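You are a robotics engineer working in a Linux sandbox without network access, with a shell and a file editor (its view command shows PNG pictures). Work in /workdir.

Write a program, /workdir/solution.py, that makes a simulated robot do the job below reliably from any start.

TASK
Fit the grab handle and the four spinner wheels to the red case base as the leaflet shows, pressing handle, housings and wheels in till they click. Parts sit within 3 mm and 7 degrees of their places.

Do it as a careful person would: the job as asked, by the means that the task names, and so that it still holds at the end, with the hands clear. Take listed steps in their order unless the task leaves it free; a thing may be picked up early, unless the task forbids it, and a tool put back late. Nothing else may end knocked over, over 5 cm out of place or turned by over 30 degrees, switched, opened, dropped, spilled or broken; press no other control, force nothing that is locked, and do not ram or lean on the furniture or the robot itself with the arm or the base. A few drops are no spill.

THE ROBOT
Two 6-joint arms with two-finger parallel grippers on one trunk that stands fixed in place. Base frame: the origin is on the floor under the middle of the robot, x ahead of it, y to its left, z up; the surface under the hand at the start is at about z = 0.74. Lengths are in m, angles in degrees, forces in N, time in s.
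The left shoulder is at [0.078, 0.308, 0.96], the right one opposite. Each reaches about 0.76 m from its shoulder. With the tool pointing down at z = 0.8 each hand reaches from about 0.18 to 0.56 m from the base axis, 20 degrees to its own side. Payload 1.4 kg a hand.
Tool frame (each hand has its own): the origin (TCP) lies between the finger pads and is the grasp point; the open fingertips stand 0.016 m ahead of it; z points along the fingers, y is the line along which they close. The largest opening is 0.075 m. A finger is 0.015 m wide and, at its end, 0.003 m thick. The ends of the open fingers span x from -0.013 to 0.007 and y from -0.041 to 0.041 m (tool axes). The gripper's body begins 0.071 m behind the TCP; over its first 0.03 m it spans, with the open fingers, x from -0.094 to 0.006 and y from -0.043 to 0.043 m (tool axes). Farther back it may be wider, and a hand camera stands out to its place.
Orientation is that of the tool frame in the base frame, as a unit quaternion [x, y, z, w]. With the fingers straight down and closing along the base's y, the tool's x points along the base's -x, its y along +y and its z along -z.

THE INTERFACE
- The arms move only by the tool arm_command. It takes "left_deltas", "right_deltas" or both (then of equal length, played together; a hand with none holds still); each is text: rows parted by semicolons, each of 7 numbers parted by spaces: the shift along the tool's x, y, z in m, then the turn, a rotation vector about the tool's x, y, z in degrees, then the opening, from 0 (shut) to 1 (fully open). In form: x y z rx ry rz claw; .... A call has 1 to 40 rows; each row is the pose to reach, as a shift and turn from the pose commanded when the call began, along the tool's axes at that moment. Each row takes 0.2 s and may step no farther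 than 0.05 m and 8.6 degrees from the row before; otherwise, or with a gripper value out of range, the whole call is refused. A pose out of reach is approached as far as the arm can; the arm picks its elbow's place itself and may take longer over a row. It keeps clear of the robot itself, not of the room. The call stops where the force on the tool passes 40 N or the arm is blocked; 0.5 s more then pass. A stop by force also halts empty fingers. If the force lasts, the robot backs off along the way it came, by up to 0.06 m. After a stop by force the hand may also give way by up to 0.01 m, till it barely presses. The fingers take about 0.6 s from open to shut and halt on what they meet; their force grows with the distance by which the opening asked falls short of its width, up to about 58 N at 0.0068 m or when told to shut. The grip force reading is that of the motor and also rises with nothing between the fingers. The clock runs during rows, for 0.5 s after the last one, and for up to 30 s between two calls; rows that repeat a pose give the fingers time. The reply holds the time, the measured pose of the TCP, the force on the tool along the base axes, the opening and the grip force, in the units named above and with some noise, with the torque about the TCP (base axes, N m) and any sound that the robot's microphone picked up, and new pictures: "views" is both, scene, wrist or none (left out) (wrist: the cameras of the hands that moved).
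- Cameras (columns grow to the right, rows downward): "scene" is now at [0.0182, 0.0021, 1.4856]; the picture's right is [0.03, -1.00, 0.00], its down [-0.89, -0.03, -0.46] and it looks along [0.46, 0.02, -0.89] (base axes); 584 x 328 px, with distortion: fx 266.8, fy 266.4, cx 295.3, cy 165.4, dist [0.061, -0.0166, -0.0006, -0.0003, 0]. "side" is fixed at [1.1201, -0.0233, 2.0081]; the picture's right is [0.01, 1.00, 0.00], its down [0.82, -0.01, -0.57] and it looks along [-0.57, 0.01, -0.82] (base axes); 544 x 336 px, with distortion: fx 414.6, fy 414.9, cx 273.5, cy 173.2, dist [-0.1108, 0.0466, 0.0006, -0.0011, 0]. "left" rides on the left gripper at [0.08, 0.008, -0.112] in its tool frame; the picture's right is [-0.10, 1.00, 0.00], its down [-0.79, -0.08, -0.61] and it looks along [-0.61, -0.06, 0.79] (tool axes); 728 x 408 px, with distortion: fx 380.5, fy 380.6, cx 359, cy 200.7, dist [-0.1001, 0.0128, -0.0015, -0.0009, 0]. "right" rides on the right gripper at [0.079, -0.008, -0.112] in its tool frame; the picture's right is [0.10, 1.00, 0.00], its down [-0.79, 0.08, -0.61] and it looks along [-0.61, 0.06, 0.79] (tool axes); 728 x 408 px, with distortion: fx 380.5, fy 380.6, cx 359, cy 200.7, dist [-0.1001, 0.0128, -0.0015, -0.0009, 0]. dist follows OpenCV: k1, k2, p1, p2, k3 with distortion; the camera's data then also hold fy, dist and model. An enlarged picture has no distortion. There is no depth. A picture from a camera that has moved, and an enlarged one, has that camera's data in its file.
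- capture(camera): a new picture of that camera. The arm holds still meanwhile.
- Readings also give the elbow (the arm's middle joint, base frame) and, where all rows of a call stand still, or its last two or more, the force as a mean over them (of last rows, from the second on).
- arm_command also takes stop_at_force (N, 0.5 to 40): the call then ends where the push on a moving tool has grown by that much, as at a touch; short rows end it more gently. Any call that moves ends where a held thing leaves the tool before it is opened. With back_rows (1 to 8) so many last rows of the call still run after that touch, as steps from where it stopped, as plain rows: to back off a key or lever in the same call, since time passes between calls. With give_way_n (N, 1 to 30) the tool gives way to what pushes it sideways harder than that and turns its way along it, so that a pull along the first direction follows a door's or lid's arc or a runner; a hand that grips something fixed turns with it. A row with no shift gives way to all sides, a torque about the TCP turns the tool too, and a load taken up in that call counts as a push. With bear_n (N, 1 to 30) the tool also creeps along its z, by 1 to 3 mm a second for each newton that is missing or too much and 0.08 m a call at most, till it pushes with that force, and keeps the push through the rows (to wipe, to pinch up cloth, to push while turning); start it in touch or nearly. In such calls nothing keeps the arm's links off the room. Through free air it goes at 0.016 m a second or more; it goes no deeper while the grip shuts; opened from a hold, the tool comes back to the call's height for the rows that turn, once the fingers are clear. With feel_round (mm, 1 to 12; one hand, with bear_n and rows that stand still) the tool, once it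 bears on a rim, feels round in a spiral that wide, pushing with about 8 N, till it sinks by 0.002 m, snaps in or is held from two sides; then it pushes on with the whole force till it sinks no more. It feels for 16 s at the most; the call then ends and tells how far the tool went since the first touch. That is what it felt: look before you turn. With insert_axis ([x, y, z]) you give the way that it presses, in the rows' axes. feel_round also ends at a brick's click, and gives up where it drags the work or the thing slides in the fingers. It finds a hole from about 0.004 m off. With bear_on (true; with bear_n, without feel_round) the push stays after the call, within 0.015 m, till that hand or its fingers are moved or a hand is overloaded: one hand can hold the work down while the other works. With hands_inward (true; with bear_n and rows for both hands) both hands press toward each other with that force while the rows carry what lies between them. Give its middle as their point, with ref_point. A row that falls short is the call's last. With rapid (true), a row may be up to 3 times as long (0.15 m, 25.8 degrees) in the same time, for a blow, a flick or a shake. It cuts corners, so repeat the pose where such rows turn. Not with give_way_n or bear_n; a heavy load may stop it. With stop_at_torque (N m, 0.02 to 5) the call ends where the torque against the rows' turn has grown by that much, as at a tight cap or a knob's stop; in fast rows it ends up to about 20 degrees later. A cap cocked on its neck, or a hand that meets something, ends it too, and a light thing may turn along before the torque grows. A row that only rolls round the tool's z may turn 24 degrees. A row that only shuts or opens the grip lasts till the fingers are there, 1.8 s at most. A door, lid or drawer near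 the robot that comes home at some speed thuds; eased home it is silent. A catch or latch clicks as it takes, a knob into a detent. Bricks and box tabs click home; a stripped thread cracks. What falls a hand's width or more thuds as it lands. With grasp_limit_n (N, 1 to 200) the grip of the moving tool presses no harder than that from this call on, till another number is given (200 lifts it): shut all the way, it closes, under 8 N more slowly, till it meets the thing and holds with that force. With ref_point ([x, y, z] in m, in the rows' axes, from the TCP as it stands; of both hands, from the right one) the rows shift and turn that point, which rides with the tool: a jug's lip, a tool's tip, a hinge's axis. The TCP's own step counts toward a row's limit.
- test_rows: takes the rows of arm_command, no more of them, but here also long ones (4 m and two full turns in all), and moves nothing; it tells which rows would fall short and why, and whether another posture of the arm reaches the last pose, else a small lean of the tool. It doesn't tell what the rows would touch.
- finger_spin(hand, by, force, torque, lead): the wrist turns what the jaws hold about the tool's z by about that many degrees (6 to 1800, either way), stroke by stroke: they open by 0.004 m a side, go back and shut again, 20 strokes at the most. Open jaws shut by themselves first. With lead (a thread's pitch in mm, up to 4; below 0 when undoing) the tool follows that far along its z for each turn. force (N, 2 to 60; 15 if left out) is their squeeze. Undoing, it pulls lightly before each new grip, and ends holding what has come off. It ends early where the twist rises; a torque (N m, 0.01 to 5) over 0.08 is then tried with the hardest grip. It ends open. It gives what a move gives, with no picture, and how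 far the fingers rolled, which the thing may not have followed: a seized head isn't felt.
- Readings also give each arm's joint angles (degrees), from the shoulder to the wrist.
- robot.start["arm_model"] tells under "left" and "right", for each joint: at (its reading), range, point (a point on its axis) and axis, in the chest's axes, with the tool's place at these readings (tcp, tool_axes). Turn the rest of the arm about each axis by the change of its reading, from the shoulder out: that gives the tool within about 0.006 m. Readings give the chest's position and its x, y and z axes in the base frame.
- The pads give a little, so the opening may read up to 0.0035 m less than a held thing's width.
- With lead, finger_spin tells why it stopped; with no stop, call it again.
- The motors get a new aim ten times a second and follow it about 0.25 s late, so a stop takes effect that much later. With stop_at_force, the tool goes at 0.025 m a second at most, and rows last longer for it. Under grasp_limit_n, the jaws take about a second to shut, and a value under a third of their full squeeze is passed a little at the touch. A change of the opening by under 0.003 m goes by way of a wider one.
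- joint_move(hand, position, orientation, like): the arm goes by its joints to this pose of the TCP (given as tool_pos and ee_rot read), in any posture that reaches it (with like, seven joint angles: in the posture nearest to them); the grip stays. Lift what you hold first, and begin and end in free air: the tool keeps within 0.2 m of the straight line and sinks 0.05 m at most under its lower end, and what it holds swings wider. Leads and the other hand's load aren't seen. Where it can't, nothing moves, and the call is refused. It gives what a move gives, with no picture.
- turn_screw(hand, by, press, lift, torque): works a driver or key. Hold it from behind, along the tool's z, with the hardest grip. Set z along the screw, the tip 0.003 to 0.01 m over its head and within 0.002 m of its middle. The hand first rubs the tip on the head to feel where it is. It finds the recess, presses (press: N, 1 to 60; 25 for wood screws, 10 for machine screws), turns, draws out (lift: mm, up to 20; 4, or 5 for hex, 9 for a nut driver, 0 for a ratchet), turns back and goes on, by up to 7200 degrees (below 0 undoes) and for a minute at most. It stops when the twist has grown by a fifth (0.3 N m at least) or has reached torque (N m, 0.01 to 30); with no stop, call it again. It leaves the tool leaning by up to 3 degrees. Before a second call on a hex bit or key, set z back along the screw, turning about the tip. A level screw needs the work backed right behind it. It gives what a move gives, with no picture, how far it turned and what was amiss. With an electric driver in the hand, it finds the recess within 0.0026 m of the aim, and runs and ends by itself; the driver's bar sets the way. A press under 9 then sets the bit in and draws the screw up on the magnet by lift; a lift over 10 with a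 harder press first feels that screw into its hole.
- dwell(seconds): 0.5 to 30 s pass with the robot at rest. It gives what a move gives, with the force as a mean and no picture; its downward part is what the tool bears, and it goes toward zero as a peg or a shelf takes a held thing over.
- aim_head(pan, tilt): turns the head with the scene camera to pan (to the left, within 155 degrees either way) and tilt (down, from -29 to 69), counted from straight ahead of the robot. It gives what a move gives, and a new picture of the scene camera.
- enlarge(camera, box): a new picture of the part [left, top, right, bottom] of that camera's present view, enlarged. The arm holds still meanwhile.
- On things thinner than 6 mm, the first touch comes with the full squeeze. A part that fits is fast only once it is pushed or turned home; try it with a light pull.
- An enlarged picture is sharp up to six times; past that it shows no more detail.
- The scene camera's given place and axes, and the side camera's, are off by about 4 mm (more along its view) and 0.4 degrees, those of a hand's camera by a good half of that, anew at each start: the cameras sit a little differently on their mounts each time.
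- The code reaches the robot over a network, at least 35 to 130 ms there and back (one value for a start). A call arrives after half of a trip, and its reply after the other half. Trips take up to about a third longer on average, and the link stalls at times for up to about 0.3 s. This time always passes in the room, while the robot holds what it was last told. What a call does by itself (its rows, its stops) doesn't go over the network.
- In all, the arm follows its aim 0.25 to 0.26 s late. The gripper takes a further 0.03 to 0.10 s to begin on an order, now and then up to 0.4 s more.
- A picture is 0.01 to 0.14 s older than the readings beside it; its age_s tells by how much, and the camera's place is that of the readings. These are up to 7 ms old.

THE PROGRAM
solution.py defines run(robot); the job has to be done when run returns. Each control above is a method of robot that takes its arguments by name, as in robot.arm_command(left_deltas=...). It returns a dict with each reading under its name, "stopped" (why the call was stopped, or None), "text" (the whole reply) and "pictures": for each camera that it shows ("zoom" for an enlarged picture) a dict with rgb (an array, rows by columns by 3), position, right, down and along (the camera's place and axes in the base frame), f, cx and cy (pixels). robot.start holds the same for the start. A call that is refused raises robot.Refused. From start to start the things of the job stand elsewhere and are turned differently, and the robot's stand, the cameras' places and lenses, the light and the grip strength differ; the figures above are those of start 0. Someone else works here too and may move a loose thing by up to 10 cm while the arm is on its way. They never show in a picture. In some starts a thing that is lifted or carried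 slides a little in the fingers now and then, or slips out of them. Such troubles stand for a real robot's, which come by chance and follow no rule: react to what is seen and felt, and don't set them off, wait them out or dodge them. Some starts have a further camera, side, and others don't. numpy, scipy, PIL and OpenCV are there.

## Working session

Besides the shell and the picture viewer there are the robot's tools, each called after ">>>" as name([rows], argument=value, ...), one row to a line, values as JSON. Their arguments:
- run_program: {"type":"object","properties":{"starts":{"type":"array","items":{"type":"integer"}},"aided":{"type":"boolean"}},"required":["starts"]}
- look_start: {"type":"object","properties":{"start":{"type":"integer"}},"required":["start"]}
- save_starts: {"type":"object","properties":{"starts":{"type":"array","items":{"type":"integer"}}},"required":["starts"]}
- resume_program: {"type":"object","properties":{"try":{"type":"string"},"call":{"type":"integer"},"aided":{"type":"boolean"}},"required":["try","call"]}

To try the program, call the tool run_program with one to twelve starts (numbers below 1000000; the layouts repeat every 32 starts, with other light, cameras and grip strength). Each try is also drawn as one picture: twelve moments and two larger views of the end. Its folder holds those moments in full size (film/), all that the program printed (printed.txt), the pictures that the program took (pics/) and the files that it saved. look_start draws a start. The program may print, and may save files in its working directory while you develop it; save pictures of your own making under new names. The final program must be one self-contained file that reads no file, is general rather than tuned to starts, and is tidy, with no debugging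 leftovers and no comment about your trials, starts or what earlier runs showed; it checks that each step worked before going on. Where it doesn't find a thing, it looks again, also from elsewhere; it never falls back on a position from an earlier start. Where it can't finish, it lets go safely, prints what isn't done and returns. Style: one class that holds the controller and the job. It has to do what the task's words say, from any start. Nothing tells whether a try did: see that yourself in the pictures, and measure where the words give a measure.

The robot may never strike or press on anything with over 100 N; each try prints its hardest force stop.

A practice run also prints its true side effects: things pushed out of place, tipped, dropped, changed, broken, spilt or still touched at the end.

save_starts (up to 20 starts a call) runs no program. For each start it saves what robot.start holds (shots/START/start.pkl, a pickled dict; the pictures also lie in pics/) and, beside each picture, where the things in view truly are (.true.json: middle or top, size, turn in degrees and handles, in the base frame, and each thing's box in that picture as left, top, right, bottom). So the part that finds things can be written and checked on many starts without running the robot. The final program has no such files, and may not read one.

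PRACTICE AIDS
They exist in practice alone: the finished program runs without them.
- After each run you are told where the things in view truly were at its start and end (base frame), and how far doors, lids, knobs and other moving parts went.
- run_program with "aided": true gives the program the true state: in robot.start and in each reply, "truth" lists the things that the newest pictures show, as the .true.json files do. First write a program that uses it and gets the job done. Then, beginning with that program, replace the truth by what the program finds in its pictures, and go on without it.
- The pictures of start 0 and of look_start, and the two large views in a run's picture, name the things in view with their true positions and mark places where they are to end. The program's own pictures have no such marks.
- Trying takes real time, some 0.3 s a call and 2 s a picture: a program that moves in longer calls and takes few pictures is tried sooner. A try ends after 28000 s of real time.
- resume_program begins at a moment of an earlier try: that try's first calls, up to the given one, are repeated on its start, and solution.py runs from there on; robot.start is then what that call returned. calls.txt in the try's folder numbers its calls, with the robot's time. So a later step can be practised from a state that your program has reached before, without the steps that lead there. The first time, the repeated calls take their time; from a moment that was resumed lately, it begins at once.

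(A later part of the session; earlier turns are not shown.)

>>> run_program(starts=[6,9,11,13,15,0,7,4])

```text
start 6: the program ran to its end; ended at 1374 s after 1013 calls; force stops 0; side effects: none; picture: runs/023_start6/film.png
truly, at the start (base frame, m): red case base middle [0.521, 0.054, 0.767], turned -91.0 degrees; wheel fork middle [0.544, 0.421, 0.753], turned 136.0 degrees; wheel fork middle [0.665, 0.137, 0.754], turned -14.0 degrees; wheel fork middle [0.394, 0.225, 0.754], turned 173.0 degrees; wheel fork middle [0.614, 0.433, 0.754], turned 77.0 degrees; swivel housing middle [0.363, 0.081, 0.754], turned -121.0 degrees; twin wheel middle [0.644, -0.159, 0.771], turned 0.0 degrees; swivel housing middle [0.369, 0.339, 0.754], turned -98.0 degrees; twin wheel middle [0.593, -0.403, 0.765], turned -9.0 degrees; swivel housing middle [0.454, 0.338, 0.754], turned -59.0 degrees; twin wheel middle [0.659, -0.26, 0.771], turned 13.0 degrees; swivel housing middle [0.407, 0.451, 0.754], turned -172.0 degrees; twin wheel middle [0.38, -0.369, 0.765], turned 14.0 degrees; grab handle middle [0.371, -0.038, 0.758], turned -73.0 degrees; fork stand middle [0.6, 0.305, 0.752], turned -90.0 degrees; wheel stand middle [0.59, -0.208, 0.745], turned -79.0 degrees
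truly, at the end (base frame, m): red case base middle [0.511, 0.072, 0.766], turned -95.0 degrees; wheel fork middle [0.562, -0.045, 0.823], turned -94.0 degrees; wheel fork middle [0.448, -0.035, 0.823], turned -96.0 degrees; wheel fork middle [0.584, 0.178, 0.823], turned -96.0 degrees; wheel fork middle [0.47, 0.189, 0.823], turned -96.0 degrees; swivel housing middle [0.579, 0.178, 0.798], turned -95.0 degrees; twin wheel middle [0.592, 0.177, 0.844], turned 85.0 degrees; swivel housing middle [0.444, -0.034, 0.798], turned 175.0 degrees; twin wheel middle [0.457, -0.035, 0.844], turned 85.0 degrees; swivel housing middle [0.465, 0.189, 0.798], turned -95.0 degrees; twin wheel middle [0.479, 0.188, 0.844], turned 84.0 degrees; swivel housing middle [0.558, -0.045, 0.798], turned 85.0 degrees; twin wheel middle [0.571, -0.046, 0.844], turned 86.0 degrees; grab handle middle [0.511, 0.072, 0.803], turned -96.0 degrees
Setback: can't get at the wheel fork
Setback: can't get at the swivel housing
Setback: the wheel fork isn't where it was
Setback: the wheel fork isn't where it was
Setback: no room to grip the wheel fork
Setback: the right arm stopped: stopped in row 7 (right hand): the arm was blocked (hand on something outside); the commanded pose is now the measured one
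All parts are fitted.

start 9: the program ran to its end; ended at 786 s after 662 calls; force stops 0; side effects: none; picture: runs/023_start9/film.png
truly, at the start (base frame, m): red case base middle [0.441, 0.111, 0.767], turned -37.0 degrees; wheel fork middle [0.646, 0.456, 0.754], turned 77.0 degrees; wheel fork middle [0.614, 0.398, 0.754], turned -36.0 degrees; wheel fork middle [0.424, 0.521, 0.754], turned -110.0 degrees; wheel fork middle [0.477, 0.293, 0.754], turned 143.0 degrees; swivel housing middle [0.401, 0.351, 0.754], turned 143.0 degrees; twin wheel middle [0.687, -0.201, 0.765], turned 19.0 degrees; swivel housing middle [0.312, 0.598, 0.754], turned 82.0 degrees; twin wheel middle [0.726, -0.112, 0.765], turned 170.0 degrees; swivel housing middle [0.365, 0.458, 0.754], turned 109.0 degrees; twin wheel middle [0.398, -0.249, 0.765], turned 44.0 degrees; swivel housing middle [0.483, 0.591, 0.754], turned -144.0 degrees; twin wheel middle [0.489, -0.291, 0.765], turned 11.0 degrees; grab handle middle [0.382, -0.129, 0.758], turned 58.0 degrees; fork stand middle [0.55, 0.405, 0.752], turned -90.0 degrees; wheel stand middle [0.525, -0.15, 0.745], turned -90.0 degrees
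truly, at the end (base frame, m): red case base middle [0.442, 0.111, 0.766], turned -37.0 degrees; wheel fork middle [0.39, 0.228, 0.823], turned -37.0 degrees; wheel fork middle [0.499, 0.001, 0.823], turned -38.0 degrees; wheel fork middle [0.568, 0.092, 0.823], turned -36.0 degrees; wheel fork middle [0.321, 0.137, 0.823], turned -38.0 degrees; swivel housing middle [0.565, 0.088, 0.798], turned 143.0 degrees; twin wheel middle [0.326, 0.144, 0.844], turned 143.0 degrees; swivel housing middle [0.318, 0.134, 0.798], turned -37.0 degrees; twin wheel middle [0.573, 0.099, 0.844], turned -37.0 degrees; swivel housing middle [0.496, -0.002, 0.798], turned -37.0 degrees; twin wheel middle [0.395, 0.235, 0.844], turned 143.0 degrees; swivel housing middle [0.387, 0.224, 0.798], turned 143.0 degrees; twin wheel middle [0.504, 0.008, 0.844], turned 142.0 degrees; grab handle middle [0.442, 0.111, 0.803], turned 142.0 degrees; fork stand middle [0.55, 0.405, 0.752], turned -90.0 degrees
All parts are fitted.

start 11: the program ran to its end; ended at 2711 s after 1707 calls; force stops 0; side effects: none; picture: runs/023_start11/film.png
truly, at the start (base frame, m): red case base middle [0.355, 0.13, 0.767], turned -90.0 degrees; wheel fork middle [0.53, 0.283, 0.754], turned -68.0 degrees; wheel fork middle [0.518, 0.164, 0.754], turned -160.0 degrees; wheel fork middle [0.344, 0.533, 0.753], turned 113.0 degrees; wheel fork middle [0.22, 0.232, 0.754], turned -146.0 degrees; swivel housing middle [0.206, 0.082, 0.754], turned 137.0 degrees; twin wheel middle [0.22, -0.107, 0.765], turned 161.0 degrees; swivel housing middle [0.231, 0.463, 0.754], turned 12.0 degrees; twin wheel middle [0.638, -0.077, 0.765], turned -163.0 degrees; swivel housing middle [0.326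, 0.394, 0.754], turned -90.0 degrees; twin wheel middle [0.381, -0.154, 0.771], turned -90.0 degrees; swivel housing middle [0.209, 0.347, 0.754], turned -167.0 degrees; twin wheel middle [0.496, -0.039, 0.765], turned -44.0 degrees; grab handle middle [0.289, -0.105, 0.758], turned -92.0 degrees; fork stand middle [0.45, 0.405, 0.752], turned -90.0 degrees; wheel stand middle [0.425, -0.15, 0.745], turned -90.0 degrees
truly, at the end (base frame, m): red case base middle [0.356, 0.127, 0.767], turned -90.0 degrees; wheel fork middle [0.417, 0.239, 0.823], turned -90.0 degrees; wheel fork middle [0.417, 0.015, 0.823], turned -91.0 degrees; wheel fork middle [0.303, 0.015, 0.823], turned -92.0 degrees; wheel fork middle [0.213, 0.25, 0.753], turned 0.0 degrees; swivel housing middle [0.299, 0.015, 0.798], turned -90.0 degrees; twin wheel middle [0.22, -0.107, 0.765], turned 161.0 degrees; swivel housing middle [0.413, 0.015, 0.798], turned -90.0 degrees; twin wheel middle [0.638, -0.077, 0.765], turned -163.0 degrees; swivel housing middle [0.413, 0.239, 0.798], turned -1.0 degrees; twin wheel middle [0.381, -0.154, 0.771], turned -90.0 degrees; swivel housing middle [0.299, 0.239, 0.798], turned -90.0 degrees; twin wheel middle [0.496, -0.039, 0.765], turned -44.0 degrees; grab handle middle [0.356, 0.127, 0.803], turned -90.0 degrees; fork stand middle [0.45, 0.405, 0.752], turned -90.0 degrees; wheel stand middle [0.425, -0.15, 0.745], turned -90.0 degrees
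Setback: can't get at the swivel housing
Setback: can't get at the swivel housing
Setback: can't get at the swivel housing
Setback: can't get at the wheel fork
Setback: can't get at the wheel fork
Setback: can't get at the wheel fork
Setback: the wheel fork isn't where it was
Setback: can't get at the wheel fork
Not fitted: 1 x wheel fork, 4 x twin wheel

start 13: the program ran to its end; ended at 885 s after 719 calls; force stops 0; side effects: none; picture: runs/023_start13/film.png
truly, at the start (base frame, m): red case base middle [0.42, -0.006, 0.767], turned -84.0 degrees; wheel fork middle [0.643, 0.215, 0.753], turned -53.0 degrees; wheel fork middle [0.556, 0.079, 0.754], turned 108.0 degrees; wheel fork middle [0.758, 0.237, 0.754], turned 174.0 degrees; wheel fork middle [0.523, 0.36, 0.753], turned -59.0 degrees; swivel housing middle [0.312, 0.232, 0.754], turned -70.0 degrees; twin wheel middle [0.499, -0.451, 0.765], turned -112.0 degrees; swivel housing middle [0.414, 0.288, 0.754], turned 110.0 degrees; twin wheel middle [0.691, -0.344, 0.765], turned -92.0 degrees; swivel housing middle [0.434, 0.207, 0.754], turned -95.0 degrees; twin wheel middle [0.647, -0.434, 0.765], turned 145.0 degrees; swivel housing middle [0.399, 0.385, 0.754], turned -120.0 degrees; twin wheel middle [0.34, -0.351, 0.765], turned -47.0 degrees; grab handle middle [0.335, -0.235, 0.758], turned -40.0 degrees; wheel stand middle [0.525, -0.3, 0.745], turned -90.0 degrees; fork stand middle [0.543, 0.24, 0.752], turned -88.0 degrees
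truly, at the end (base frame, m): red case base middle [0.42, -0.007, 0.766], turned -84.0 degrees; wheel fork middle [0.492, -0.112, 0.823], turned -84.0 degrees; wheel fork middle [0.378, -0.123, 0.823], turned -84.0 degrees; wheel fork middle [0.356, 0.099, 0.823], turned -85.0 degrees; wheel fork middle [0.47, 0.11, 0.823], turned -86.0 degrees; swivel housing middle [0.487, -0.112, 0.798], turned -85.0 degrees; twin wheel middle [0.365, 0.1, 0.844], turned -85.0 degrees; swivel housing middle [0.374, -0.124, 0.798], turned 6.0 degrees; twin wheel middle [0.387, -0.122, 0.844], turned -84.0 degrees; swivel housing middle [0.352, 0.099, 0.798], turned -174.0 degrees; twin wheel middle [0.478, 0.111, 0.844], turned -86.0 degrees; swivel housing middle [0.465, 0.111, 0.798], turned -175.0 degrees; twin wheel middle [0.5, -0.111, 0.844], turned -84.0 degrees; grab handle middle [0.42, -0.007, 0.803], turned 96.0 degrees; wheel stand middle [0.525, -0.3, 0.745], turned -90.0 degrees
All parts are fitted.

start 15: the program ran to its end; ended at 244 s after 173 calls; force stops 0; side effects: none; picture: runs/023_start15/film.png
truly, at the start (base frame, m): red case base middle [0.359, 0.013, 0.767], turned 8.0 degrees; wheel fork middle [0.581, 0.457, 0.754], turned -22.0 degrees; wheel fork middle [0.406, 0.47, 0.754], turned -85.0 degrees; wheel fork middle [0.188, 0.487, 0.754], turned 21.0 degrees; wheel fork middle [0.347, 0.363, 0.754], turned -105.0 degrees; swivel housing middle [0.21, 0.215, 0.754], turned 89.0 degrees; twin wheel middle [0.236, -0.184, 0.765], turned 173.0 degrees; swivel housing middle [0.26, 0.289, 0.754], turned 170.0 degrees; twin wheel middle [0.225, -0.332, 0.765], turned -135.0 degrees; swivel housing middle [0.351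, 0.183, 0.754], turned -8.0 degrees; twin wheel middle [0.296, -0.12, 0.765], turned 21.0 degrees; swivel housing middle [0.627, 0.351, 0.754], turned -53.0 degrees; twin wheel middle [0.605, -0.211, 0.765], turned -107.0 degrees; grab handle middle [0.459, -0.378, 0.758], turned -138.0 degrees; fork stand middle [0.45, 0.305, 0.752], turned -90.0 degrees; wheel stand middle [0.413, -0.216, 0.745], turned -80.0 degrees
truly, at the end (base frame, m): red case base middle [0.359, 0.013, 0.767], turned 8.0 degrees; wheel fork middle [0.581, 0.457, 0.754], turned -22.0 degrees; wheel fork middle [0.406, 0.47, 0.754], turned -85.0 degrees; wheel fork middle [0.188, 0.487, 0.754], turned 21.0 degrees; wheel fork middle [0.347, 0.363, 0.754], turned -105.0 degrees; swivel housing middle [0.21, 0.215, 0.754], turned 89.0 degrees; twin wheel middle [0.236, -0.184, 0.765], turned 173.0 degrees; swivel housing middle [0.26, 0.289, 0.754], turned 170.0 degrees; twin wheel middle [0.225, -0.332, 0.765], turned -135.0 degrees; swivel housing middle [0.351, 0.183, 0.754], turned -8.0 degrees; twin wheel middle [0.296, -0.12, 0.765], turned 21.0 degrees; swivel housing middle [0.627, 0.351, 0.754], turned -53.0 degrees; twin wheel middle [0.605, -0.211, 0.765], turned -107.0 degrees; grab handle middle [0.447, -0.369, 0.751], turned -135.0 degrees; fork stand middle [0.45, 0.305, 0.752], turned -90.0 degrees; wheel stand middle [0.413, -0.216, 0.745], turned -80.0 degrees
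Setback: no grab handle is in sight and within reach
Setback: no grab handle is in sight and within reach
Setback: no grab handle is in sight and within reach
Setback: no grab handle is in sight and within reach
Setback: no grab handle is in sight and within reach
Setback: no grab handle is in sight and within reach
Setback: no grab handle is in sight and within reach
Setback: no grab handle is in sight and within reach
Setback: no grab handle is in sight and within reach
Setback: no grab handle is in sight and within reach
Not fitted: 1 x grab handle, 4 x swivel housing, 4 x wheel fork, 4 x twin wheel

start 0: the program ran to its end; ended at 1009 s after 814 calls; force stops 0; side effects: none; picture: runs/023_start0/film.png
truly, at the start (base frame, m): red case base middle [0.413, -0.001, 0.767], turned -90.0 degrees; wheel fork middle [0.38, 0.225, 0.754], turned -165.0 degrees; wheel fork middle [0.471, 0.289, 0.76], turned -106.0 degrees; wheel fork middle [0.588, 0.02, 0.753], turned 26.0 degrees; wheel fork middle [0.55, 0.096, 0.754], turned 37.0 degrees; swivel housing middle [0.516, 0.408, 0.754], turned 0.0 degrees; twin wheel middle [0.243, -0.069, 0.765], turned -99.0 degrees; swivel housing middle [0.265, 0.329, 0.754], turned -168.0 degrees; twin wheel middle [0.327, -0.32, 0.765], turned 123.0 degrees; swivel housing middle [0.261, 0.003, 0.754], turned -72.0 degrees; twin wheel middle [0.462, -0.424, 0.765], turned -108.0 degrees; swivel housing middle [0.267, 0.177, 0.754], turned -164.0 degrees; twin wheel middle [0.597, -0.403, 0.765], turned -158.0 degrees; grab handle middle [0.286, -0.278, 0.758], turned 88.0 degrees; wheel stand middle [0.473, -0.277, 0.745], turned -84.0 degrees; fork stand middle [0.498, 0.272, 0.752], turned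 -107.0 degrees
truly, at the end (base frame, m): red case base middle [0.411, 0.0, 0.766], turned -90.0 degrees; wheel fork middle [0.359, -0.112, 0.823], turned -90.0 degrees; wheel fork middle [0.473, -0.111, 0.823], turned -90.0 degrees; wheel fork middle [0.358, 0.112, 0.823], turned -90.0 degrees; wheel fork middle [0.473, 0.113, 0.823], turned -89.0 degrees; swivel housing middle [0.355, -0.112, 0.798], turned -180.0 degrees; twin wheel middle [0.367, -0.112, 0.844], turned -90.0 degrees; swivel housing middle [0.354, 0.112, 0.798], turned 90.0 degrees; twin wheel middle [0.367, 0.112, 0.844], turned 90.0 degrees; swivel housing middle [0.469, -0.112, 0.798], turned -180.0 degrees; twin wheel middle [0.481, -0.111, 0.844], turned -90.0 degrees; swivel housing middle [0.468, 0.112, 0.798], turned -180.0 degrees; twin wheel middle [0.481, 0.113, 0.844], turned -89.0 degrees; grab handle middle [0.411, 0.0, 0.803], turned 91.0 degrees; wheel stand middle [0.473, -0.277, 0.745], turned -84.0 degrees; fork stand middle [0.498, 0.272, 0.752], turned -107.0 degrees
Setback: can't get down to the table
Setback: can't get down to the table
Setback: can't get down to the table
Setback: can't get down to the table
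Setback: can't get down to the table
Setback: can't get down to the table
Setback: can't get down to the table
Setback: the left arm stopped: stopped in row 12 (left hand): the held thing left the tool; the commanded pose is now the measured one
All parts are fitted.

start 7: the program ran to its end; ended at 1013 s after 780 calls; force stops 0; side effects: none; picture: runs/023_start7/film.png
truly, at the start (base frame, m): red case base middle [0.405, 0.03, 0.767], turned -90.0 degrees; wheel fork middle [0.549, 0.125, 0.754], turned 93.0 degrees; wheel fork middle [0.577, 0.217, 0.753], turned -134.0 degrees; wheel fork middle [0.228, 0.134, 0.754], turned 92.0 degrees; wheel fork middle [0.497, 0.335, 0.759], turned -122.0 degrees; swivel housing middle [0.284, 0.262, 0.754], turned -49.0 degrees; twin wheel middle [0.338, -0.266, 0.765], turned 53.0 degrees; swivel housing middle [0.26, 0.35, 0.754], turned -95.0 degrees; twin wheel middle [0.565, -0.013, 0.765], turned 154.0 degrees; swivel housing middle [0.366, 0.415, 0.754], turned -113.0 degrees; twin wheel middle [0.455, -0.407, 0.765], turned -23.0 degrees; swivel housing middle [0.379, 0.3, 0.754], turned -151.0 degrees; twin wheel middle [0.29, -0.255, 0.765], turned 150.0 degrees; grab handle middle [0.675, -0.265, 0.758], turned 76.0 degrees; wheel stand middle [0.482, -0.241, 0.745], turned -92.0 degrees; fork stand middle [0.504, 0.318, 0.752], turned -91.0 degrees
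truly, at the end (base frame, m): red case base middle [0.404, 0.028, 0.766], turned -90.0 degrees; wheel fork middle [0.465, -0.084, 0.823], turned -90.0 degrees; wheel fork middle [0.351, -0.084, 0.823], turned -92.0 degrees; wheel fork middle [0.466, 0.141, 0.823], turned -90.0 degrees; wheel fork middle [0.352, 0.14, 0.823], turned -93.0 degrees; swivel housing middle [0.462, 0.14, 0.798], turned -90.0 degrees; twin wheel middle [0.474, 0.141, 0.844], turned 90.0 degrees; swivel housing middle [0.348, 0.141, 0.798], turned 90.0 degrees; twin wheel middle [0.36, 0.14, 0.844], turned 88.0 degrees; swivel housing middle [0.347, -0.083, 0.798], turned 90.0 degrees; twin wheel middle [0.473, -0.084, 0.844], turned -90.0 degrees; swivel housing middle [0.461, -0.084, 0.798], turned 90.0 degrees; twin wheel middle [0.36, -0.084, 0.844], turned -90.0 degrees; grab handle middle [0.404, 0.028, 0.803], turned 90.0 degrees; fork stand middle [0.504, 0.318, 0.752], turned -91.0 degrees; wheel stand middle [0.482, -0.241, 0.745], turned -92.0 degrees
Setback: no room to grip the wheel fork
Setback: the twin wheel isn't where it was
All parts are fitted.

start 4: the program ran to its end; ended at 890 s after 774 calls; force stops 0; side effects: none; picture: runs/023_start4/film.png
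truly, at the start (base frame, m): red case base middle [0.46, 0.012, 0.767], turned -88.0 degrees; wheel fork middle [0.602, 0.375, 0.756], turned 146.0 degrees; wheel fork middle [0.489, 0.266, 0.754], turned 32.0 degrees; wheel fork middle [0.477, 0.496, 0.754], turned 66.0 degrees; wheel fork middle [0.631, 0.125, 0.754], turned -107.0 degrees; swivel housing middle [0.427, 0.315, 0.754], turned 179.0 degrees; twin wheel middle [0.439, -0.345, 0.765], turned 46.0 degrees; swivel housing middle [0.313, 0.428, 0.754], turned -174.0 degrees; twin wheel middle [0.518, -0.44, 0.765], turned 62.0 degrees; swivel housing middle [0.341, 0.255, 0.754], turned 123.0 degrees; twin wheel middle [0.374, -0.232, 0.765], turned 153.0 degrees; swivel housing middle [0.435, 0.418, 0.754], turned -122.0 degrees; twin wheel middle [0.605, -0.038, 0.765], turned -105.0 degrees; grab handle middle [0.306, -0.122, 0.758], turned -81.0 degrees; wheel stand middle [0.525, -0.25, 0.745], turned -90.0 degrees; fork stand middle [0.567, 0.31, 0.752], turned -92.0 degrees
truly, at the end (base frame, m): red case base middle [0.459, 0.012, 0.766], turned -88.0 degrees; wheel fork middle [0.403, 0.122, 0.823], turned -88.0 degrees; wheel fork middle [0.517, 0.126, 0.823], turned -87.0 degrees; wheel fork middle [0.523, -0.098, 0.823], turned -88.0 degrees; wheel fork middle [0.409, -0.101, 0.823], turned -89.0 degrees; swivel housing middle [0.519, -0.098, 0.798], turned -178.0 degrees; twin wheel middle [0.418, -0.101, 0.844], turned 91.0 degrees; swivel housing middle [0.405, -0.101, 0.798], turned 1.0 degrees; twin wheel middle [0.411, 0.123, 0.844], turned 92.0 degrees; swivel housing middle [0.512, 0.126, 0.798], turned 92.0 degrees; twin wheel middle [0.532, -0.098, 0.844], turned 92.0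 degrees; swivel housing middle [0.398, 0.123, 0.798], turned -178.0 degrees; twin wheel middle [0.526, 0.127, 0.844], turned 92.0 degrees; grab handle middle [0.459, 0.012, 0.803], turned -88.0 degrees; wheel stand middle [0.525, -0.25, 0.745], turned -90.0 degrees; fork stand middle [0.571, 0.311, 0.752], turned -93.0 degrees
Setback: the right arm stopped: stopped in row 9 (right hand): the held thing left the tool; the commanded pose is now the measured one
Setback: can't get at the wheel fork
Setback: missed the wheel fork
Setback: the wheel fork isn't where it was
All parts are fitted.
```

```bash
cd /workdir; python3 dev/brief.py 023 15 11 6 0 7 4 | cut -c1-3500
```

```text
023_start0 | har r0 w22 >15 ok | hol r3 w54 >1 ok | hol r3 w54 >0 ok | hor r3 w54 >15 ok | hol r3 w54 >15 ok | fol r4 w13 >hou46 | fol r0 w13 >15 ok | fol (0.47,0.29) r10 w13 >hou60 | for sk99 r0 w13 ok | fol r5 w13 >tab7 | fol r3 w13 >28 ok | fol (0.58,0.02) r24 w10 >tab20 | fol (0.57,0.38) r14 w10 >tab60 !!455 can't get down to the table >tab60 !!469 can't get down to the table >tab60 !!483 can't get down to the table >tab60 !!497 can't get down to the table >tab60 !!511 can't get down to the table >tab60 !!525 can't get down to the table >tab60 !!539 can't get down to the table {HEARD thud call 543} !!543 the left arm stopped: stopped in row 12 (left hand): the held thing le | fol (0.26,0.54) r22 w10 >tab43 | fol (0.28,0.32) r14 w24 >75 ok | whr r0 w38 >13 ok | whr r3 w38 >45 ok | whr r3 w38 >14 ok | whr r0 w38 >29 ok END clock 1008 real 1335 cpu 225 

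023_start4 | Rwhr (0.60,-0.04) r10 w50 >tab30 !!45 the right arm stopped: stopped in row 9 (right hand): the held thing l | hal r0 w22 >14 ok | hol r3 w54 >15 ok | hol r5 w54 >1 ok | hol r6 w54 >30 ok | hol r7 w54 >45 ok | fol r4 w13 >30 ok | fol r8 w13 >hou31 | for r1 w13 >30 ok | fol r7 w24 !!375 can't get at the wheel fork | fol (0.60,0.37) r11 w24 !!395 missed the wheel fork | fol r7 w13 >hou30 | fol r0 w13 >14 ok | fol (0.62,0.12) r12 !!484 the wheel fork isn't where it was | fol (0.62,0.12) r14 w29 >tab39 | fol r1 w13 >44 ok | whr r0 w38 >29 ok | whr r3 w38 >11 ok | whr r3 w38 >43 ok | whr (0.63,-0.15) r14 w50 >tab44 | whl r4 w50 >30 ok END clock 890 real 1226 cpu 171 

023_start6 | Rfol sk77 (0.68,0.13) r18 | Rfol (0.65,0.21) r12 w10 !!56 can't get at the wheel fork | Rfol sk77 (0.65,0.21) r16 | Rfol sk77 (0.64,0.22) r14 | Rfol sk77 (0.65,0.20) r16 | Rfol sk77 (0.65,0.21) r17 | hal r2 w22 >46 ok | hol r4 w54 >30 ok | hol r4 w54 !!223 can't get at the swivel housing | hol r5 w54 >15 ok | hol r4 w54 >0 ok | hol (0.42,0.46) r10 w54 >45 ok | fol r2 w13 >46 ok | fol (0.64,0.44) r9 w13 >hou30 | fol r2 w13 >16 ok | fol (0.55,0.43) r15 w10 >tab37 | fol r4 w13 >45 ok | fol sk77 (0.64,0.21) r12 !!513 the wheel fork isn't where it was | fol sk77 (0.65,0.20) r16 !!529 the wheel fork isn't where it was | fol sk77 (0.65,0.20) r25 | fol (0.71,0.15) r39 !!561 no room to grip the wheel fork | fol (0.71,0.16) r35 w10 >tab43 | fol (0.37,0.14) r12 w24 >hou60 | for r2 w13 >31 ok | whr r2 w38 >44 ok | whr r7 w50 >30 ok | whr (0.66,-0.16) r10 w50 >47 !!812 the right arm stopped: stopped in row 7 (right hand): the arm was bloc {AUDIT lost ['wheel fork'] gained [] [0. 0. 0. 0. 0.]} >tab45 | fol (0.52,0.35) r11 w24 >hou61 | fol sk99 r0 w13 ok | whl r0 w38 >29 ok | whr (0.68,-0.26) r9 w50 >46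 {HEARD pop call 980} | whl sk99 r0 w38 ok END clock 1373 real 1656 cpu 305 

023_start7 | Rfol r6 w29 >tab7 | har sk-35 (0.68,-0.27) r19 w22 >45 ok | hol r2 w54 >0 ok | hol r4 w54 >30 ok | hol r2 w54 >0 ok | hol r3 w54 >15 ok | fol r5 w13 >hou30 | fol r0 w13 >14 ok | fol (0.56,0.12) r10 w13 >hou61 | fol r2 w13 >44 ok | fol (0.51,0.33) r18 !!397 no room to grip the wheel fork | fol (0.51,0.33) r21 w10 >tab29 | fol (0.46,0.45) r12 w24 >hou61 | fol r1 w24 >4 ok | fol (0.57,0.20) r25 w10 >tab32 | fol (0.53,0.45) r14 w10 >tab37 | fol r3 w13 >29 ok | whr r5 w50 >1 ok | whr r0 w38 >15 ok | whl r5 !!686 the twin wheel isn't where it was | whl r3 w38 >15 ok | whr r7 w50 >46 ok END clock 1012 real 1314 cpu 214 

023_start11 | Rhor (0.21,0.09) r18 w54 !!40 can't get at the swivel housing | Rhol sk77 (0.21,0.09) r23 | hal r0 w22 >15 ok | hol r2 w54 >0 ok | hol r4 w54 >15 ok | hol r3 w54 >30 ok | hol sk77 (0.21,0.09) r10 | hor (0.23,-0.01) r12 w54 !!238 can't get at the swivel housing | hor (0.23,-0.01) r16 w54 !!255 can't get at the swivel housing | hor sk77 r6 | hor r1 w54 >0 ok | fol r5 w13 >tab22 | fol r1 w13 >45 ok | fol (0.21,0.25) r11 w29 !!394 can't get at the wheel fork | fol r7 w13 >tab22 | fol r1 w13 >44 ok | fol (0.21,0.25) r18 w13 !!478 can't get at the wheel fork | fol sk77 r7 | fol (0.34,0.53) r20 w10 >tab20 | for (0.28,-0.18) r12 w24 >hou60 | fol sk99 r0 w13 ok | fol sk77 (0.22,0.26) r9 | fol sk77 (0.22,0.26) r9 | fol sk77 (0.22,0.26) r8 | fol sk77 (0.22,0.26) r8 | fol sk77 (0.21,0.26) r8 | fol (0.22,0.27) r38 w10 !!703 can't get at the wheel fork | fol (0.22,0.27) r41 w10 !!725 the wheel fork isn't where it was | fol (0.21,0.27) r27 w10 !!748 can't get at the wheel fork | fol sk77 r8 | fol sk77 (0.21,0.25) r8 | fol sk77 (0.21,0.25) r8 | fol sk77 (0.21,0.25) r8 | fol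 sk77 (0.21,0.26) r8 | fol sk77 (0.21,0.25) r8 | fol sk77 (0.21,0.26) r8 | fol sk77 (0.21,0.26) r8 | fol sk77 (0.21,0.26) r8 | fol sk77 (0.21,0.26) r8 | fol sk77 (0.21,0.26) r8 | fol sk77 r8 | fol sk77 r8 | fol sk77 r8 | fol sk77 (0.21,0.26) r8 | fol sk77 (0.21,0.26) r8 | fol sk77 (0.21,0.26) r8 | fol sk77 (0.21,0.26) r8 | fol sk77 (0.21,0.26) r8 | fol sk77 (0.21,0.26) r8 | fol sk77 r8 | fol sk77 (0.21,0.26) r8 | fol sk77 (0.21,0.26) r8 | fol sk77 (0.21,0.26) r8 | fol sk77 r8 | fol sk77 r8 | fol sk77 r8 | fol sk77 (0.21,0.26) r8 | fol sk77 (0.21,0.26) r8 | fol sk77 (0.21,0.26) r8 | fol sk77 r8 | fol sk77 (0.21,0.26) r8 | fol sk77 r8 | fol sk77 r8 | fol sk77 r8 | fol sk77 r8 | fol sk77 (0.21,0.26) r8 | fol sk77 (0.21,0.26) r8 | fol sk77 r8 | fol sk77 r8 | fol sk77 r8 | fol sk77 r8 | fol sk77 r8 | fol sk77 r8 | fol sk77 r8 | fol sk77 r8 | fol sk77 r8 | fol sk77 r8 | fol sk77 r8 | fol sk77 r8 | fol sk77 r8 END clock 2711 real 2752 cpu 808 

023_start15 | har sk77 (0.46,-0.38) r9 !!83 no grab handle is in sight and within reach !!93 no grab handle is in sight and within reach !!103 no grab handle is in sight and within reach !!113 no grab handle is in sight and within reach !!123 no grab handle is in sight and within reach !!133 no grab handle is in sight and within reach !!143 no grab handle is in sight and within reach !!153 no grab handle is in sight and within reach !!163 no grab handle is in sight and within reach !!173 no grab handle is in sight and within reach END clock 244 real 315 cpu 87 
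```

```bash
cd /workdir; head -c 5000 runs/023_start15/log.txt | cut -c1-220; ls runs/023_start15/*.jpg | head -30
```

```text
SURVEY s001 call 11 clock 9 real 40 cpu 14 (+11.9) missing [] ba0.52 le0.76 st0.65 st0.59 ho0.63 ho0.60 ho0.58 ha0.56 ho0.55 wh0.48 wh0.46 wh0.44 wh0.42 fo0.46 fo0.39 fo0.37 fo0.34
 look w002 call 13 left [-36   6 102  63  -1   3]
   fingers 0.62 n290 [-1.9 -0.9  3.4  0.3  0.1  0.1]
   base 0.62 n983 tool corr [ 4.3 13.  -1.8 -1.6  1.8  3.8]
 look w003 call 15 left [-51   2 113  50  14 -53]
   base 0.63 n978 tool corr [ 0.3  0.2  1.7 -0.3 -0.2  0.3]
 look w004 call 17 left [-32  12  99  60  -9  39]
   base 0.58 n938 tool corr [-0.5 -1.1  0.2  0.1  0.2  0.5]
 look w005 call 21 right [ 42  -9 115  54  -1   2]
   fingers 0.62 n286 [-2.9  2.9  2.2 -0.4 -0.3 -0.1]
   base 0.58 n1022 tool corr [-5.  10.7  0.3 -0.4 -1.4  0.2]
 look w006 call 23 right [ 52   9 106  55 -16  51]
   base 0.57 n940 tool corr [-0.4 -1.4  2.4  0.1 -0.1 -0. ]
 look w007 call 25 right [ 38  21  92  60   6 -37]
   base 0.59 n978 tool corr [-1.2  0.6 -0.9 -0.   0.  -0.2]
LABEL 1.26 yaw 8
SURVEY s008 call 33 clock 54 real 75 cpu 18 (+1.1) missing [] ba0.52 le0.76 st0.63 st0.61 ho0.62 ho0.59 ho0.57 ha0.56 ho0.55 wh0.49 wh0.44 wh0.42 wh0.43 fo0.44 fo0.39 fo0.37 fo0.36
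 look w009 call 35 left [-58  12 109  57  -2 -62]
   ANEW grab handle []
 look w010 call 37 left [-58   8 114  57  -2 -61]
   ANEW grab handle []
   ANEW grab handle []
 look w011 call 39 left [ 53  -1 123  56  -1  49]
   ANEW grab handle []
 look w012 call 41 left [-39  26  94  47   7 -42]
   ANEW grab handle []
 look w013 call 43 left [ -3   6 119  38  -1  -7]
   ANEW grab handle []
 look w014 call 45 left [ 35  20 103  44 -10  29]
   ANEW grab handle []
 look w015 call 47 left [-28  53  56  41  12 -29]
   ANEW grab handle []
 look w016 call 49 left [-2 37 85 27 -1 -5]
   ANEW grab handle []
 look w017 call 51 left [ 25  47  68  36 -13  18]
   ANEW grab handle []
 look w018 call 55 right [ 55   8 114  59   1  55]
   ANEW grab handle []
   TEXT call 56 right hand out of reach, approached as far as the arm can: row 11 (row 11: the arm would meet the robot's body; short by 0.008 m and 0.0 degrees)
 look w019 call 57 right [  4 -23 134  71  -1   3]
   ANEW grab handle []
   TEXT call 58 right hand out of reach, approached as far as the arm can: row 5 (row 5: joint 4 at its end (1 is at the shoulder); short by 0.035 m and 3.0 degrees)
 look w020 call 59 right [  3 -17 101  87  -1   3]
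   ANEW grab handle [('(0.458 -0.375 0.749)', np.float64(0.55))]
   TEXT call 60 right hand out of reach, approached as far as the arm can: row 1 (row 1: joint 4 at its end (1 is at the shoulder); short by 0.041 m and 2.0 degrees)
PLAN skew 77 grab handle right (0.458 -0.375 0.749) up 0 risk 9.0 tilt 30 shift [-60.6  35.    0. ]
 look w021 call 63 right [ -1  18 117  20 -15 -34]
   part 0.54 n300 [ 6.5 -0.2  2.3 -0.8  0.  -0.5]
   opening 0.0 -> 0.1 call 64
   trim 1.0 in 2
SURVEY s022 call 79 clock 131 real 158 cpu 36 (+2.2) missing [] ba0.52 le0.75 st0.65 st0.59 ho0.61 ho0.59 ho0.57 ho0.55 wh0.48 wh0.44 wh0.43 wh0.43 fo0.46 fo0.39 fo0.36 fo0.37 ha0.60
 look w023 call 81 right [-15  10 115  42   3 -14]
   ANEW grab handle [('(0.457 -0.367 0.751)', np.float64(0.56))]
SETBACK call 83 RuntimeError: no grab handle is in sight and within reach
SURVEY s024 call 89 clock 142 real 176 cpu 42 (+1.2) missing [] ba0.51 le0.76 st0.63 st0.59 ho0.61 ho0.58 ho0.57 ho0.55 wh0.48 wh0.44 wh0.45 wh0.42 fo0.47 fo0.38 fo0.36 fo0.37 ha0.60
 look w025 call 91 right [-14  10 115  42   3 -14]
   ANEW grab handle [('(0.456 -0.367 0.751)', np.float64(0.56))]
SETBACK call 93 RuntimeError: no grab handle is in sight and within reach
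SURVEY s026 call 99 clock 154 real 196 cpu 48 (+1.5) missing [] ba0.51 le0.75 st0.65 st0.59 ho0.61 ho0.59 ho0.57 ho0.55 wh0.48 wh0.44 wh0.43 wh0.42 fo0.48 fo0.39 fo0.36 fo0.38 ha0.60
 look w027 call 101 right [-14  11 114  42   3 -14]
   ANEW grab handle [('(0.457 -0.367 0.751)', np.float64(0.55))]
SETBACK call 103 RuntimeError: no grab handle is in sight and within reach
SURVEY s028 call 109 clock 166 real 211 cpu 53 (+1.1) missing [] ba0.51 le0.76 st0.63 st0.59 ho0.62 ho0.59 ho0.57 ho0.55 wh0.49 wh0.44 wh0.44 wh0.42 fo0.45 fo0.38 fo0.36 fo0.37 ha0.60
 look w029 call 111 right [-15  10 115  42   3 -14]
   ANEW grab handle [('(0.457 -0.367 0.751)', np.float64(0.55))]
SETBACK call 113 RuntimeError: no grab handle is in sight and within reach
SURVEY s030 call 119 clock 178 real 227 cpu 58 (+1.2) missing [] ba0.51 le0.75 st0.65 st0.59 ho0.61 ho0.59 ho0.56 ho0.55 wh0.49 wh0.44 wh0.43 wh0.43 fo0.48 fo0.37 fo0.35 fo0.38 ha0.60
 look w031 call 121 right [-14  10 115  42   3 -14]
   ANEW grab handle [('(0.456 -0.367 0.751)', np.float64(0.54))]
SETBACK call 123 RuntimeError: no grab handle is in sight and within reach
SURVEY s032 call 129 clock 189 real 243 cpu 64 (+1.5) missing [] ba0.51 le0.75 st0.63 st0.59 ho0.62 ho0.58 ho0.57 ho0.56 wh0.49 wh0.44 wh0.44 wh0.42 fo0.48 fo0.37 fo0.35 fo0.36 ha0.60
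 look w033 call 131 right [-14  11 115  42   3 -14]
   ANEW grab handle [('(0.457 -0.367 0.751)', np.float64(0.55)
runs/023_start15/s001.jpg
runs/023_start15/s008.jpg
runs/023_start15/s022.jpg
runs/023_start15/s024.jpg
runs/023_start15/s026.jpg
runs/023_start15/s028.jpg
runs/023_start15/s030.jpg
runs/023_start15/s032.jpg
runs/023_start15/s034.jpg
runs/023_start15/s036.jpg
runs/023_start15/s038.jpg
runs/023_start15/s040.jpg
runs/023_start15/w002.jpg
runs/023_start15/w003.jpg
runs/023_start15/w004.jpg
runs/023_start15/w005.jpg
runs/023_start15/w006.jpg
runs/023_start15/w007.jpg
runs/023_start15/w009.jpg
runs/023_start15/w010.jpg
runs/023_start15/w011.jpg
runs/023_start15/w012.jpg
runs/023_start15/w013.jpg
runs/023_start15/w014.jpg
runs/023_start15/w015.jpg
runs/023_start15/w016.jpg
runs/023_start15/w017.jpg
runs/023_start15/w018.jpg
runs/023_start15/w019.jpg
runs/023_start15/w020.jpg
```

View /workdir/runs/023_start15/s008.jpg

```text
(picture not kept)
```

```bash
cd /workdir; cat src/e_finding.py
```

```text
# ---------------------------------------------------------------- finding things in a picture

SURVEY_FOCUS = 850.0
SURE = 0.36
MOUNTING_PLATE = loft([oblong(z, 300, 850, 0, 5) for z in (820, 880)], DARK)


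def tiles_of(picture, field):
    """Boxes to enlarge that cover a field of view (left, top, right, bottom, over the focal length)."""
    size, centre = np.array(np.shape(picture['rgb'])[1::-1]), np.array([picture['cx'], picture['cy']])
    span = size * picture['f'] / SURVEY_FOCUS
    low, high = np.maximum(centre + picture['f'] * field[:2], 0), np.minimum(centre + picture['f'] * field[2:], size) - span
    return [np.rint([u, v, u + span[0], v + span[1]]).astype(int).tolist()
            for u, v in product(np.linspace(low[0], high[0], 3), (low[1], high[1]))]


def joined(tiles, field):
    """One picture of a field of view from pictures of its parts."""
    f = SURVEY_FOCUS
    centre, size = -f * field[:2], np.int32(f * (field[2:] - field[:2]))
    total, weight = np.zeros((size[1], size[0], 3), np.float32), np.zeros((size[1], size[0]), np.float32)
    for tile in tiles:
        rgb, k = np.float32(tile['rgb']), f / tile['f']
        M = np.c_[k * np.eye(2), centre - k * np.array([tile['cx'], tile['cy']])]
        fade = cv2.distanceTransform(np.pad(np.ones(np.subtract(rgb.shape[:2], 2), np.uint8), 1), cv2.DIST_L1, 3)
        rgb, fade = cv2.warpAffine(rgb, M, size), cv2.warpAffine(fade, M, size)
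        both = (fade > 1) & (weight > 1)
        gain = np.median(total[both, 1] / weight[both] / (rgb[both, 1] + 1e-3)) if both.any() else 1.0
        total += gain * rgb * fade[..., None]
        weight += fade
    rgb = np.uint8(np.clip(total / np.maximum(weight, 1e-3)[..., None] + 0.5, 0, 255))
    return {**tiles[0], 'rgb': rgb, 'f': f, 'fy': f, 'cx': centre[0], 'cy': centre[1]}


def colour_shares(rgb):
    """How well each pixel matches each colour, judged against the green of the table around it."""
    r, g, b = cv2.split(np.log(cv2.GaussianBlur(rgb.astype(np.float32), (0, 0), 0.7) + 8))
    redness, blueness = r - g, b - g
    lit = g > np.percentile(g[::4, ::4], 90) - 0.6
    table = lit & (redness < np.percentile(redness[lit][::7], 8) + 0.05)
    redness -= np.median(redness[table][::7])
    blueness -= np.median(blueness[table][::7])
    usual = np.median(g[table][::7])
    near = cv2.GaussianBlur(cv2.resize(np.float32(np.dstack([table * (g - usual), table])), None, fx=0.1, fy=0.1,
                                       interpolation=cv2.INTER_AREA), (0, 0), 4)
    light = g - usual - cv2.resize(near[..., 0] / (near[..., 1] + 0.02), g.shape[::-1])
    warm, yellow = ramp(redness, 0.35, 0.55), ramp(blueness, -0.05, -0.25)
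    dark = ramp(light, -0.55, -0.8) * (1 - warm)
    grey = ramp(redness, 0.04, 0.085) * (1 - warm - dark)
    cream = grey * ramp(blueness, 0.03, -0.02)
    steel = grey - cream + 0.7 * dark * ramp(light, -1.4, -1.1) * ramp(redness, 0.04, 0.1)
    return cv2.merge([dark, steel, warm * (1 - yellow), warm * yellow, cream, 1 - warm - dark - grey, np.ones_like(g)])


def opened(mask, size):
    return cv2.morphologyEx(np.uint8(mask), cv2.MORPH_OPEN, cv2.getStructuringElement(cv2.MORPH_ELLIPSE, (size, size))) > 0


def widened(mask, size):
    return cv2.dilate(np.uint8(mask), np.ones((size, size), np.uint8)) > 0


def pixels_of(view, points):
    return project(view, apply(inv(view.pose), points))


def ground(view, pixels, z):
    """Where the sight through pixels meets a level."""
    ray = sight(view, pixels) @ view.pose[:3, :3].T
    return view.pose[:3, 3] + ray * (z - view.pose[2, 3]) / np.minimum(ray[..., 2:], -0.05)


def filled(outlines, size, corner=(0, 0)):
    """A mask of the convex hulls of some sets of pixels."""
    mask = np.zeros(size[::-1], np.uint8)
    for pixels in outlines:
        cv2.fillConvexPoly(mask, cv2.convexHull(np.int32(np.rint(np.clip(pixels - corner, -9e3, 9e3) * 16))), 1, shift=4)
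    return mask > 0


def silhouette(view, shape, T=np.eye(4)):
    return filled([project(view, apply(inv(view.pose) @ T, hull)) for hull in shape.hulls], view.size)


def blobs(mask, least):
    """The pixels of each patch of at least that area, the largest first."""
    _, labels, stats, _ = cv2.connectedComponentsWithStats(np.uint8(mask))
    for k in np.argsort(-stats[1:, 4]) + 1:
        x, y, w, h, area = stats[k]
        if area >= least:
            yield np.argwhere(labels[y:y + h, x:x + w] == k)[:, ::-1] + (x, y)


def prepare_search(view, foreground):
    """Adds what a search needs to a view: its colours, the table's extent, and what hides things from it.

    In view.taken are the pixels that can't be a thing yet to be found, in view.veiled those that may hide one.
    """
    view.colours = colour_shares(view.rgb)
    view.shown = view.colours[..., GREEN] > 0.5
    patches = [p for p in blobs(opened(view.shown, 7), 3000) if abs(ground(view, p.mean(axis=0), TABLE_Z)[1]) < 0.65]
    view.table = filled([np.vstack(patches)[::3]] if patches else [], view.size)
    view.taken = widened(foreground | silhouette(view, MOUNTING_PLATE), 9)
    view.veiled = view.taken.copy()
    view.screens = [*view.screens, apply(inv(view.pose), MOUNTING_PLATE.faces)]


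def account_for(view, kind, T):
    """Marks a thing as known in a view."""
    mask = widened(silhouette(view, kind.shape, T), 5)
    if kind in STANDS:
        view.taken |= mask & (view.colours[..., CREAM] > 0.5)
    else:
        view.taken |= mask & (view.colours[..., RED] > 0.5) if kind is BASE else mask
        view.veiled |= mask
    if kind is BASE or kind is LEAFLET:
        view.screens = [*view.screens, apply(inv(view.pose) @ T, kind.shape.faces)]
    view.shown |= mask


def own_colour(colours, kind):
    return np.minimum(colours[..., kind.colours].sum(axis=-1), 1)


def likely_poses(view, kind, merit, blob, level):
    """The rest poses on a level whose silhouettes gather the most merit about a patch, with their scores.

    The spare ones are only worth trying if none of the others is sure.
    """
    height = level + apply(kind.rests[0, 0], kind.middle)[2]
    spot = ground(view, blob.mean(axis=0), height)
    rests = shifted(kind.rests.reshape(-1, 4, 4), (*spot[:2], level))
    outlines = [project(view, apply(inv(view.pose) @ rests, hull)) for hull in kind.shape.hulls]
    corners = np.hstack(outlines).reshape(-1, 2)
    low, high = np.int32(corners.min(axis=0) - 4), np.int32(corners.max(axis=0) + 5)
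    play = np.int32(np.ptp(blob, axis=0) / 2 + (high - low) / 6)
    k = 1 / np.ceil((high - low).max() / 110)
    shrink = partial(cv2.resize, dsize=None, fx=k, fy=k, interpolation=cv2.INTER_AREA)
    area, found = shrink(cv2.warpAffine(merit, np.c_[np.eye(2), play - low] * 1.0, high - low + 2 * play)), []
    for i, T in enumerate(rests):
        inside = filled([outline[i] for outline in outlines], high - low, low)
        stamp = shrink(np.float32(1.5 * inside - 0.5 * widened(inside, 7)))
        _, score, _, place = cv2.minMaxLoc(cv2.matchTemplate(area, stamp, cv2.TM_CCORR))
        shift = ground(view, blob.mean(axis=0) + np.divide(place, k) - play, height) - spot
        found.append(Record(kind=kind, score=score / k ** 2, pose=shifted(T, shift)))
    share = max(2, 2.5 * min(len(blob) / inside.sum(), 2.0) ** 2)
    scores = np.reshape([guess.score for guess in found], kind.rests.shape[:2])
    ranks = np.argsort(np.argsort(-scores)).ravel()
    found = sorted((guess for guess, rank in zip(found, ranks) if rank < share + 4), key=lambda guess: -guess.score)
    count = int(len(kind.rests) * share)
    return [Record(**vars(guess), spare=rank >= count) for rank, guess in enumerate(found[:count + 10])]


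def resting_spread(kind, T):
    if kind in PARTS:
        return level_spread(T, 3 * MM, 3 * MM, 5 * DEG, 6 * DEG)
    return level_spread(T, 9 * MM, 2 * MM, 0.5 * DEG, 4 * DEG)


def examine(view, kind, T, cover=None):
    """Fits a thing near a pose. Its quality, from 0 to 1, tells how well edges and colour bear it out."""
    found = fit_shape(view, kind.shape, inv(view.pose) @ T, resting_spread(kind, T) if cover is None else cover, view.screens)
    T = view.pose @ found.pose
    inside = silhouette(view, kind.shape, T)
    own, veiled = own_colour(view.colours[inside], kind) * ~view.taken[inside], view.veiled[inside]
    match = own.sum() / max(np.where(veiled, own, 1).sum(), 0.4 * len(own), 1)
    match *= kind is LEAFLET or view.table[inside].sum() > 0.7 * len(own)
    return Record(kind=kind, pose=T, quality=found.support * ramp(match, 0.2, 0.72),
                  in_sight=np.mean(~veiled) if len(own) else 0.0)


def set_down(view, kind, T, level):
    """The pose that looks the same from a view and touches the level."""
    ray = apply(T, kind.middle) - view.pose[:3, 3]
    return shifted(T, ray * (level - apply(T, np.vstack(kind.shape.hulls))[:, 2].min()) / ray[2])


def search(view, wanted, level_at, least=0.25):
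    """Finds things on the table in a view; wanted holds one entry for each, all of much the same colour."""
    wanted, found, region = list(wanted), [], view.table.copy()
    scale = view.K[0, 0] / norm(ground(view, view.size / 2, TABLE_Z) - view.pose[:3, 3])
    while wanted:
        kinds = {kind.name: kind for kind in wanted}.values()
        own = np.max([own_colour(view.colours, kind) for kind in kinds], axis=0) * ~view.taken
        merit, fits = np.float32(own - (1 - own) * np.where(view.veiled, 0.1, 1)), []
        for blob in blobs(opened((own > 0.75) & region, 5), 0.03 * (min(kind.size for kind in kinds) * scale) ** 2):
            level = level_at(view, blob.mean(axis=0))
            guesses = sorted((guess for kind in kinds for guess in likely_poses(view, kind, merit, blob, level)),
                             key=lambda guess: (guess.spare, -guess.score))
            best, bar = Record(quality=0), 0.75 * max(guess.score for guess in guesses)
            for guess in guesses:
                if guess.score >= bar and not (guess.spare and best.quality > SURE):
                    best = max(best, examine(view, guess.kind, guess.pose), key=lambda fit: fit.quality)
            if best.quality > least:
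                best.pose = set_down(view, best.kind, best.pose, level)
                fits.append(best)
            else:
                region[blob[:, 1], blob[:, 0]] = False
        count = len(found)
        for fit in sorted(fits, key=lambda fit: -fit.quality):
            if fit.kind in wanted and view.taken[silhouette(view, fit.kind.shape, fit.pose)].mean() < 0.65:
                wanted.remove(fit.kind)
                found.append(fit)
                account_for(view, fit.kind, fit.pose)
        if len(found) == count:
            break
    return found


def label_vote(view, base):
    """Above 0 where a view shows the label on the base's -y wall or none on its +y wall; below 0 for the reverse."""
    vote, (x, z) = 0.0, np.array(list(product(range(-110, 111, 4), (17, 20.5, 24)))).T
    for side in (1, -1):
        spots = apply(base, np.c_[x, np.full(len(x), -95 * side), z] * MM)
        facing = unit(view.pose[:3, 3] - spots.mean(axis=0)) @ base[:3, 1] * -side
        pixels = np.rint(pixels_of(view, spots)).astype(int)
        shown = np.all((pixels >= 0) & (pixels < view.size), axis=1) & ~hidden(apply(inv(view.pose), spots), view.screens[0])
        label, wall = (view.rgb[pixels[use, 1], pixels[use, 0], 1] for use in (shown & (np.abs(x) < 50), shown & (np.abs(x) > 62)))
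        if facing > 0.15 and min(len(label), len(wall)) > 20:
            contrast = np.percentile(label, 70) / max(np.percentile(wall, 70), 1)
            vote += side * facing * np.mean(shown) * (2 * ramp(contrast, 1.1, 1.6) - 1)
    return vote
```

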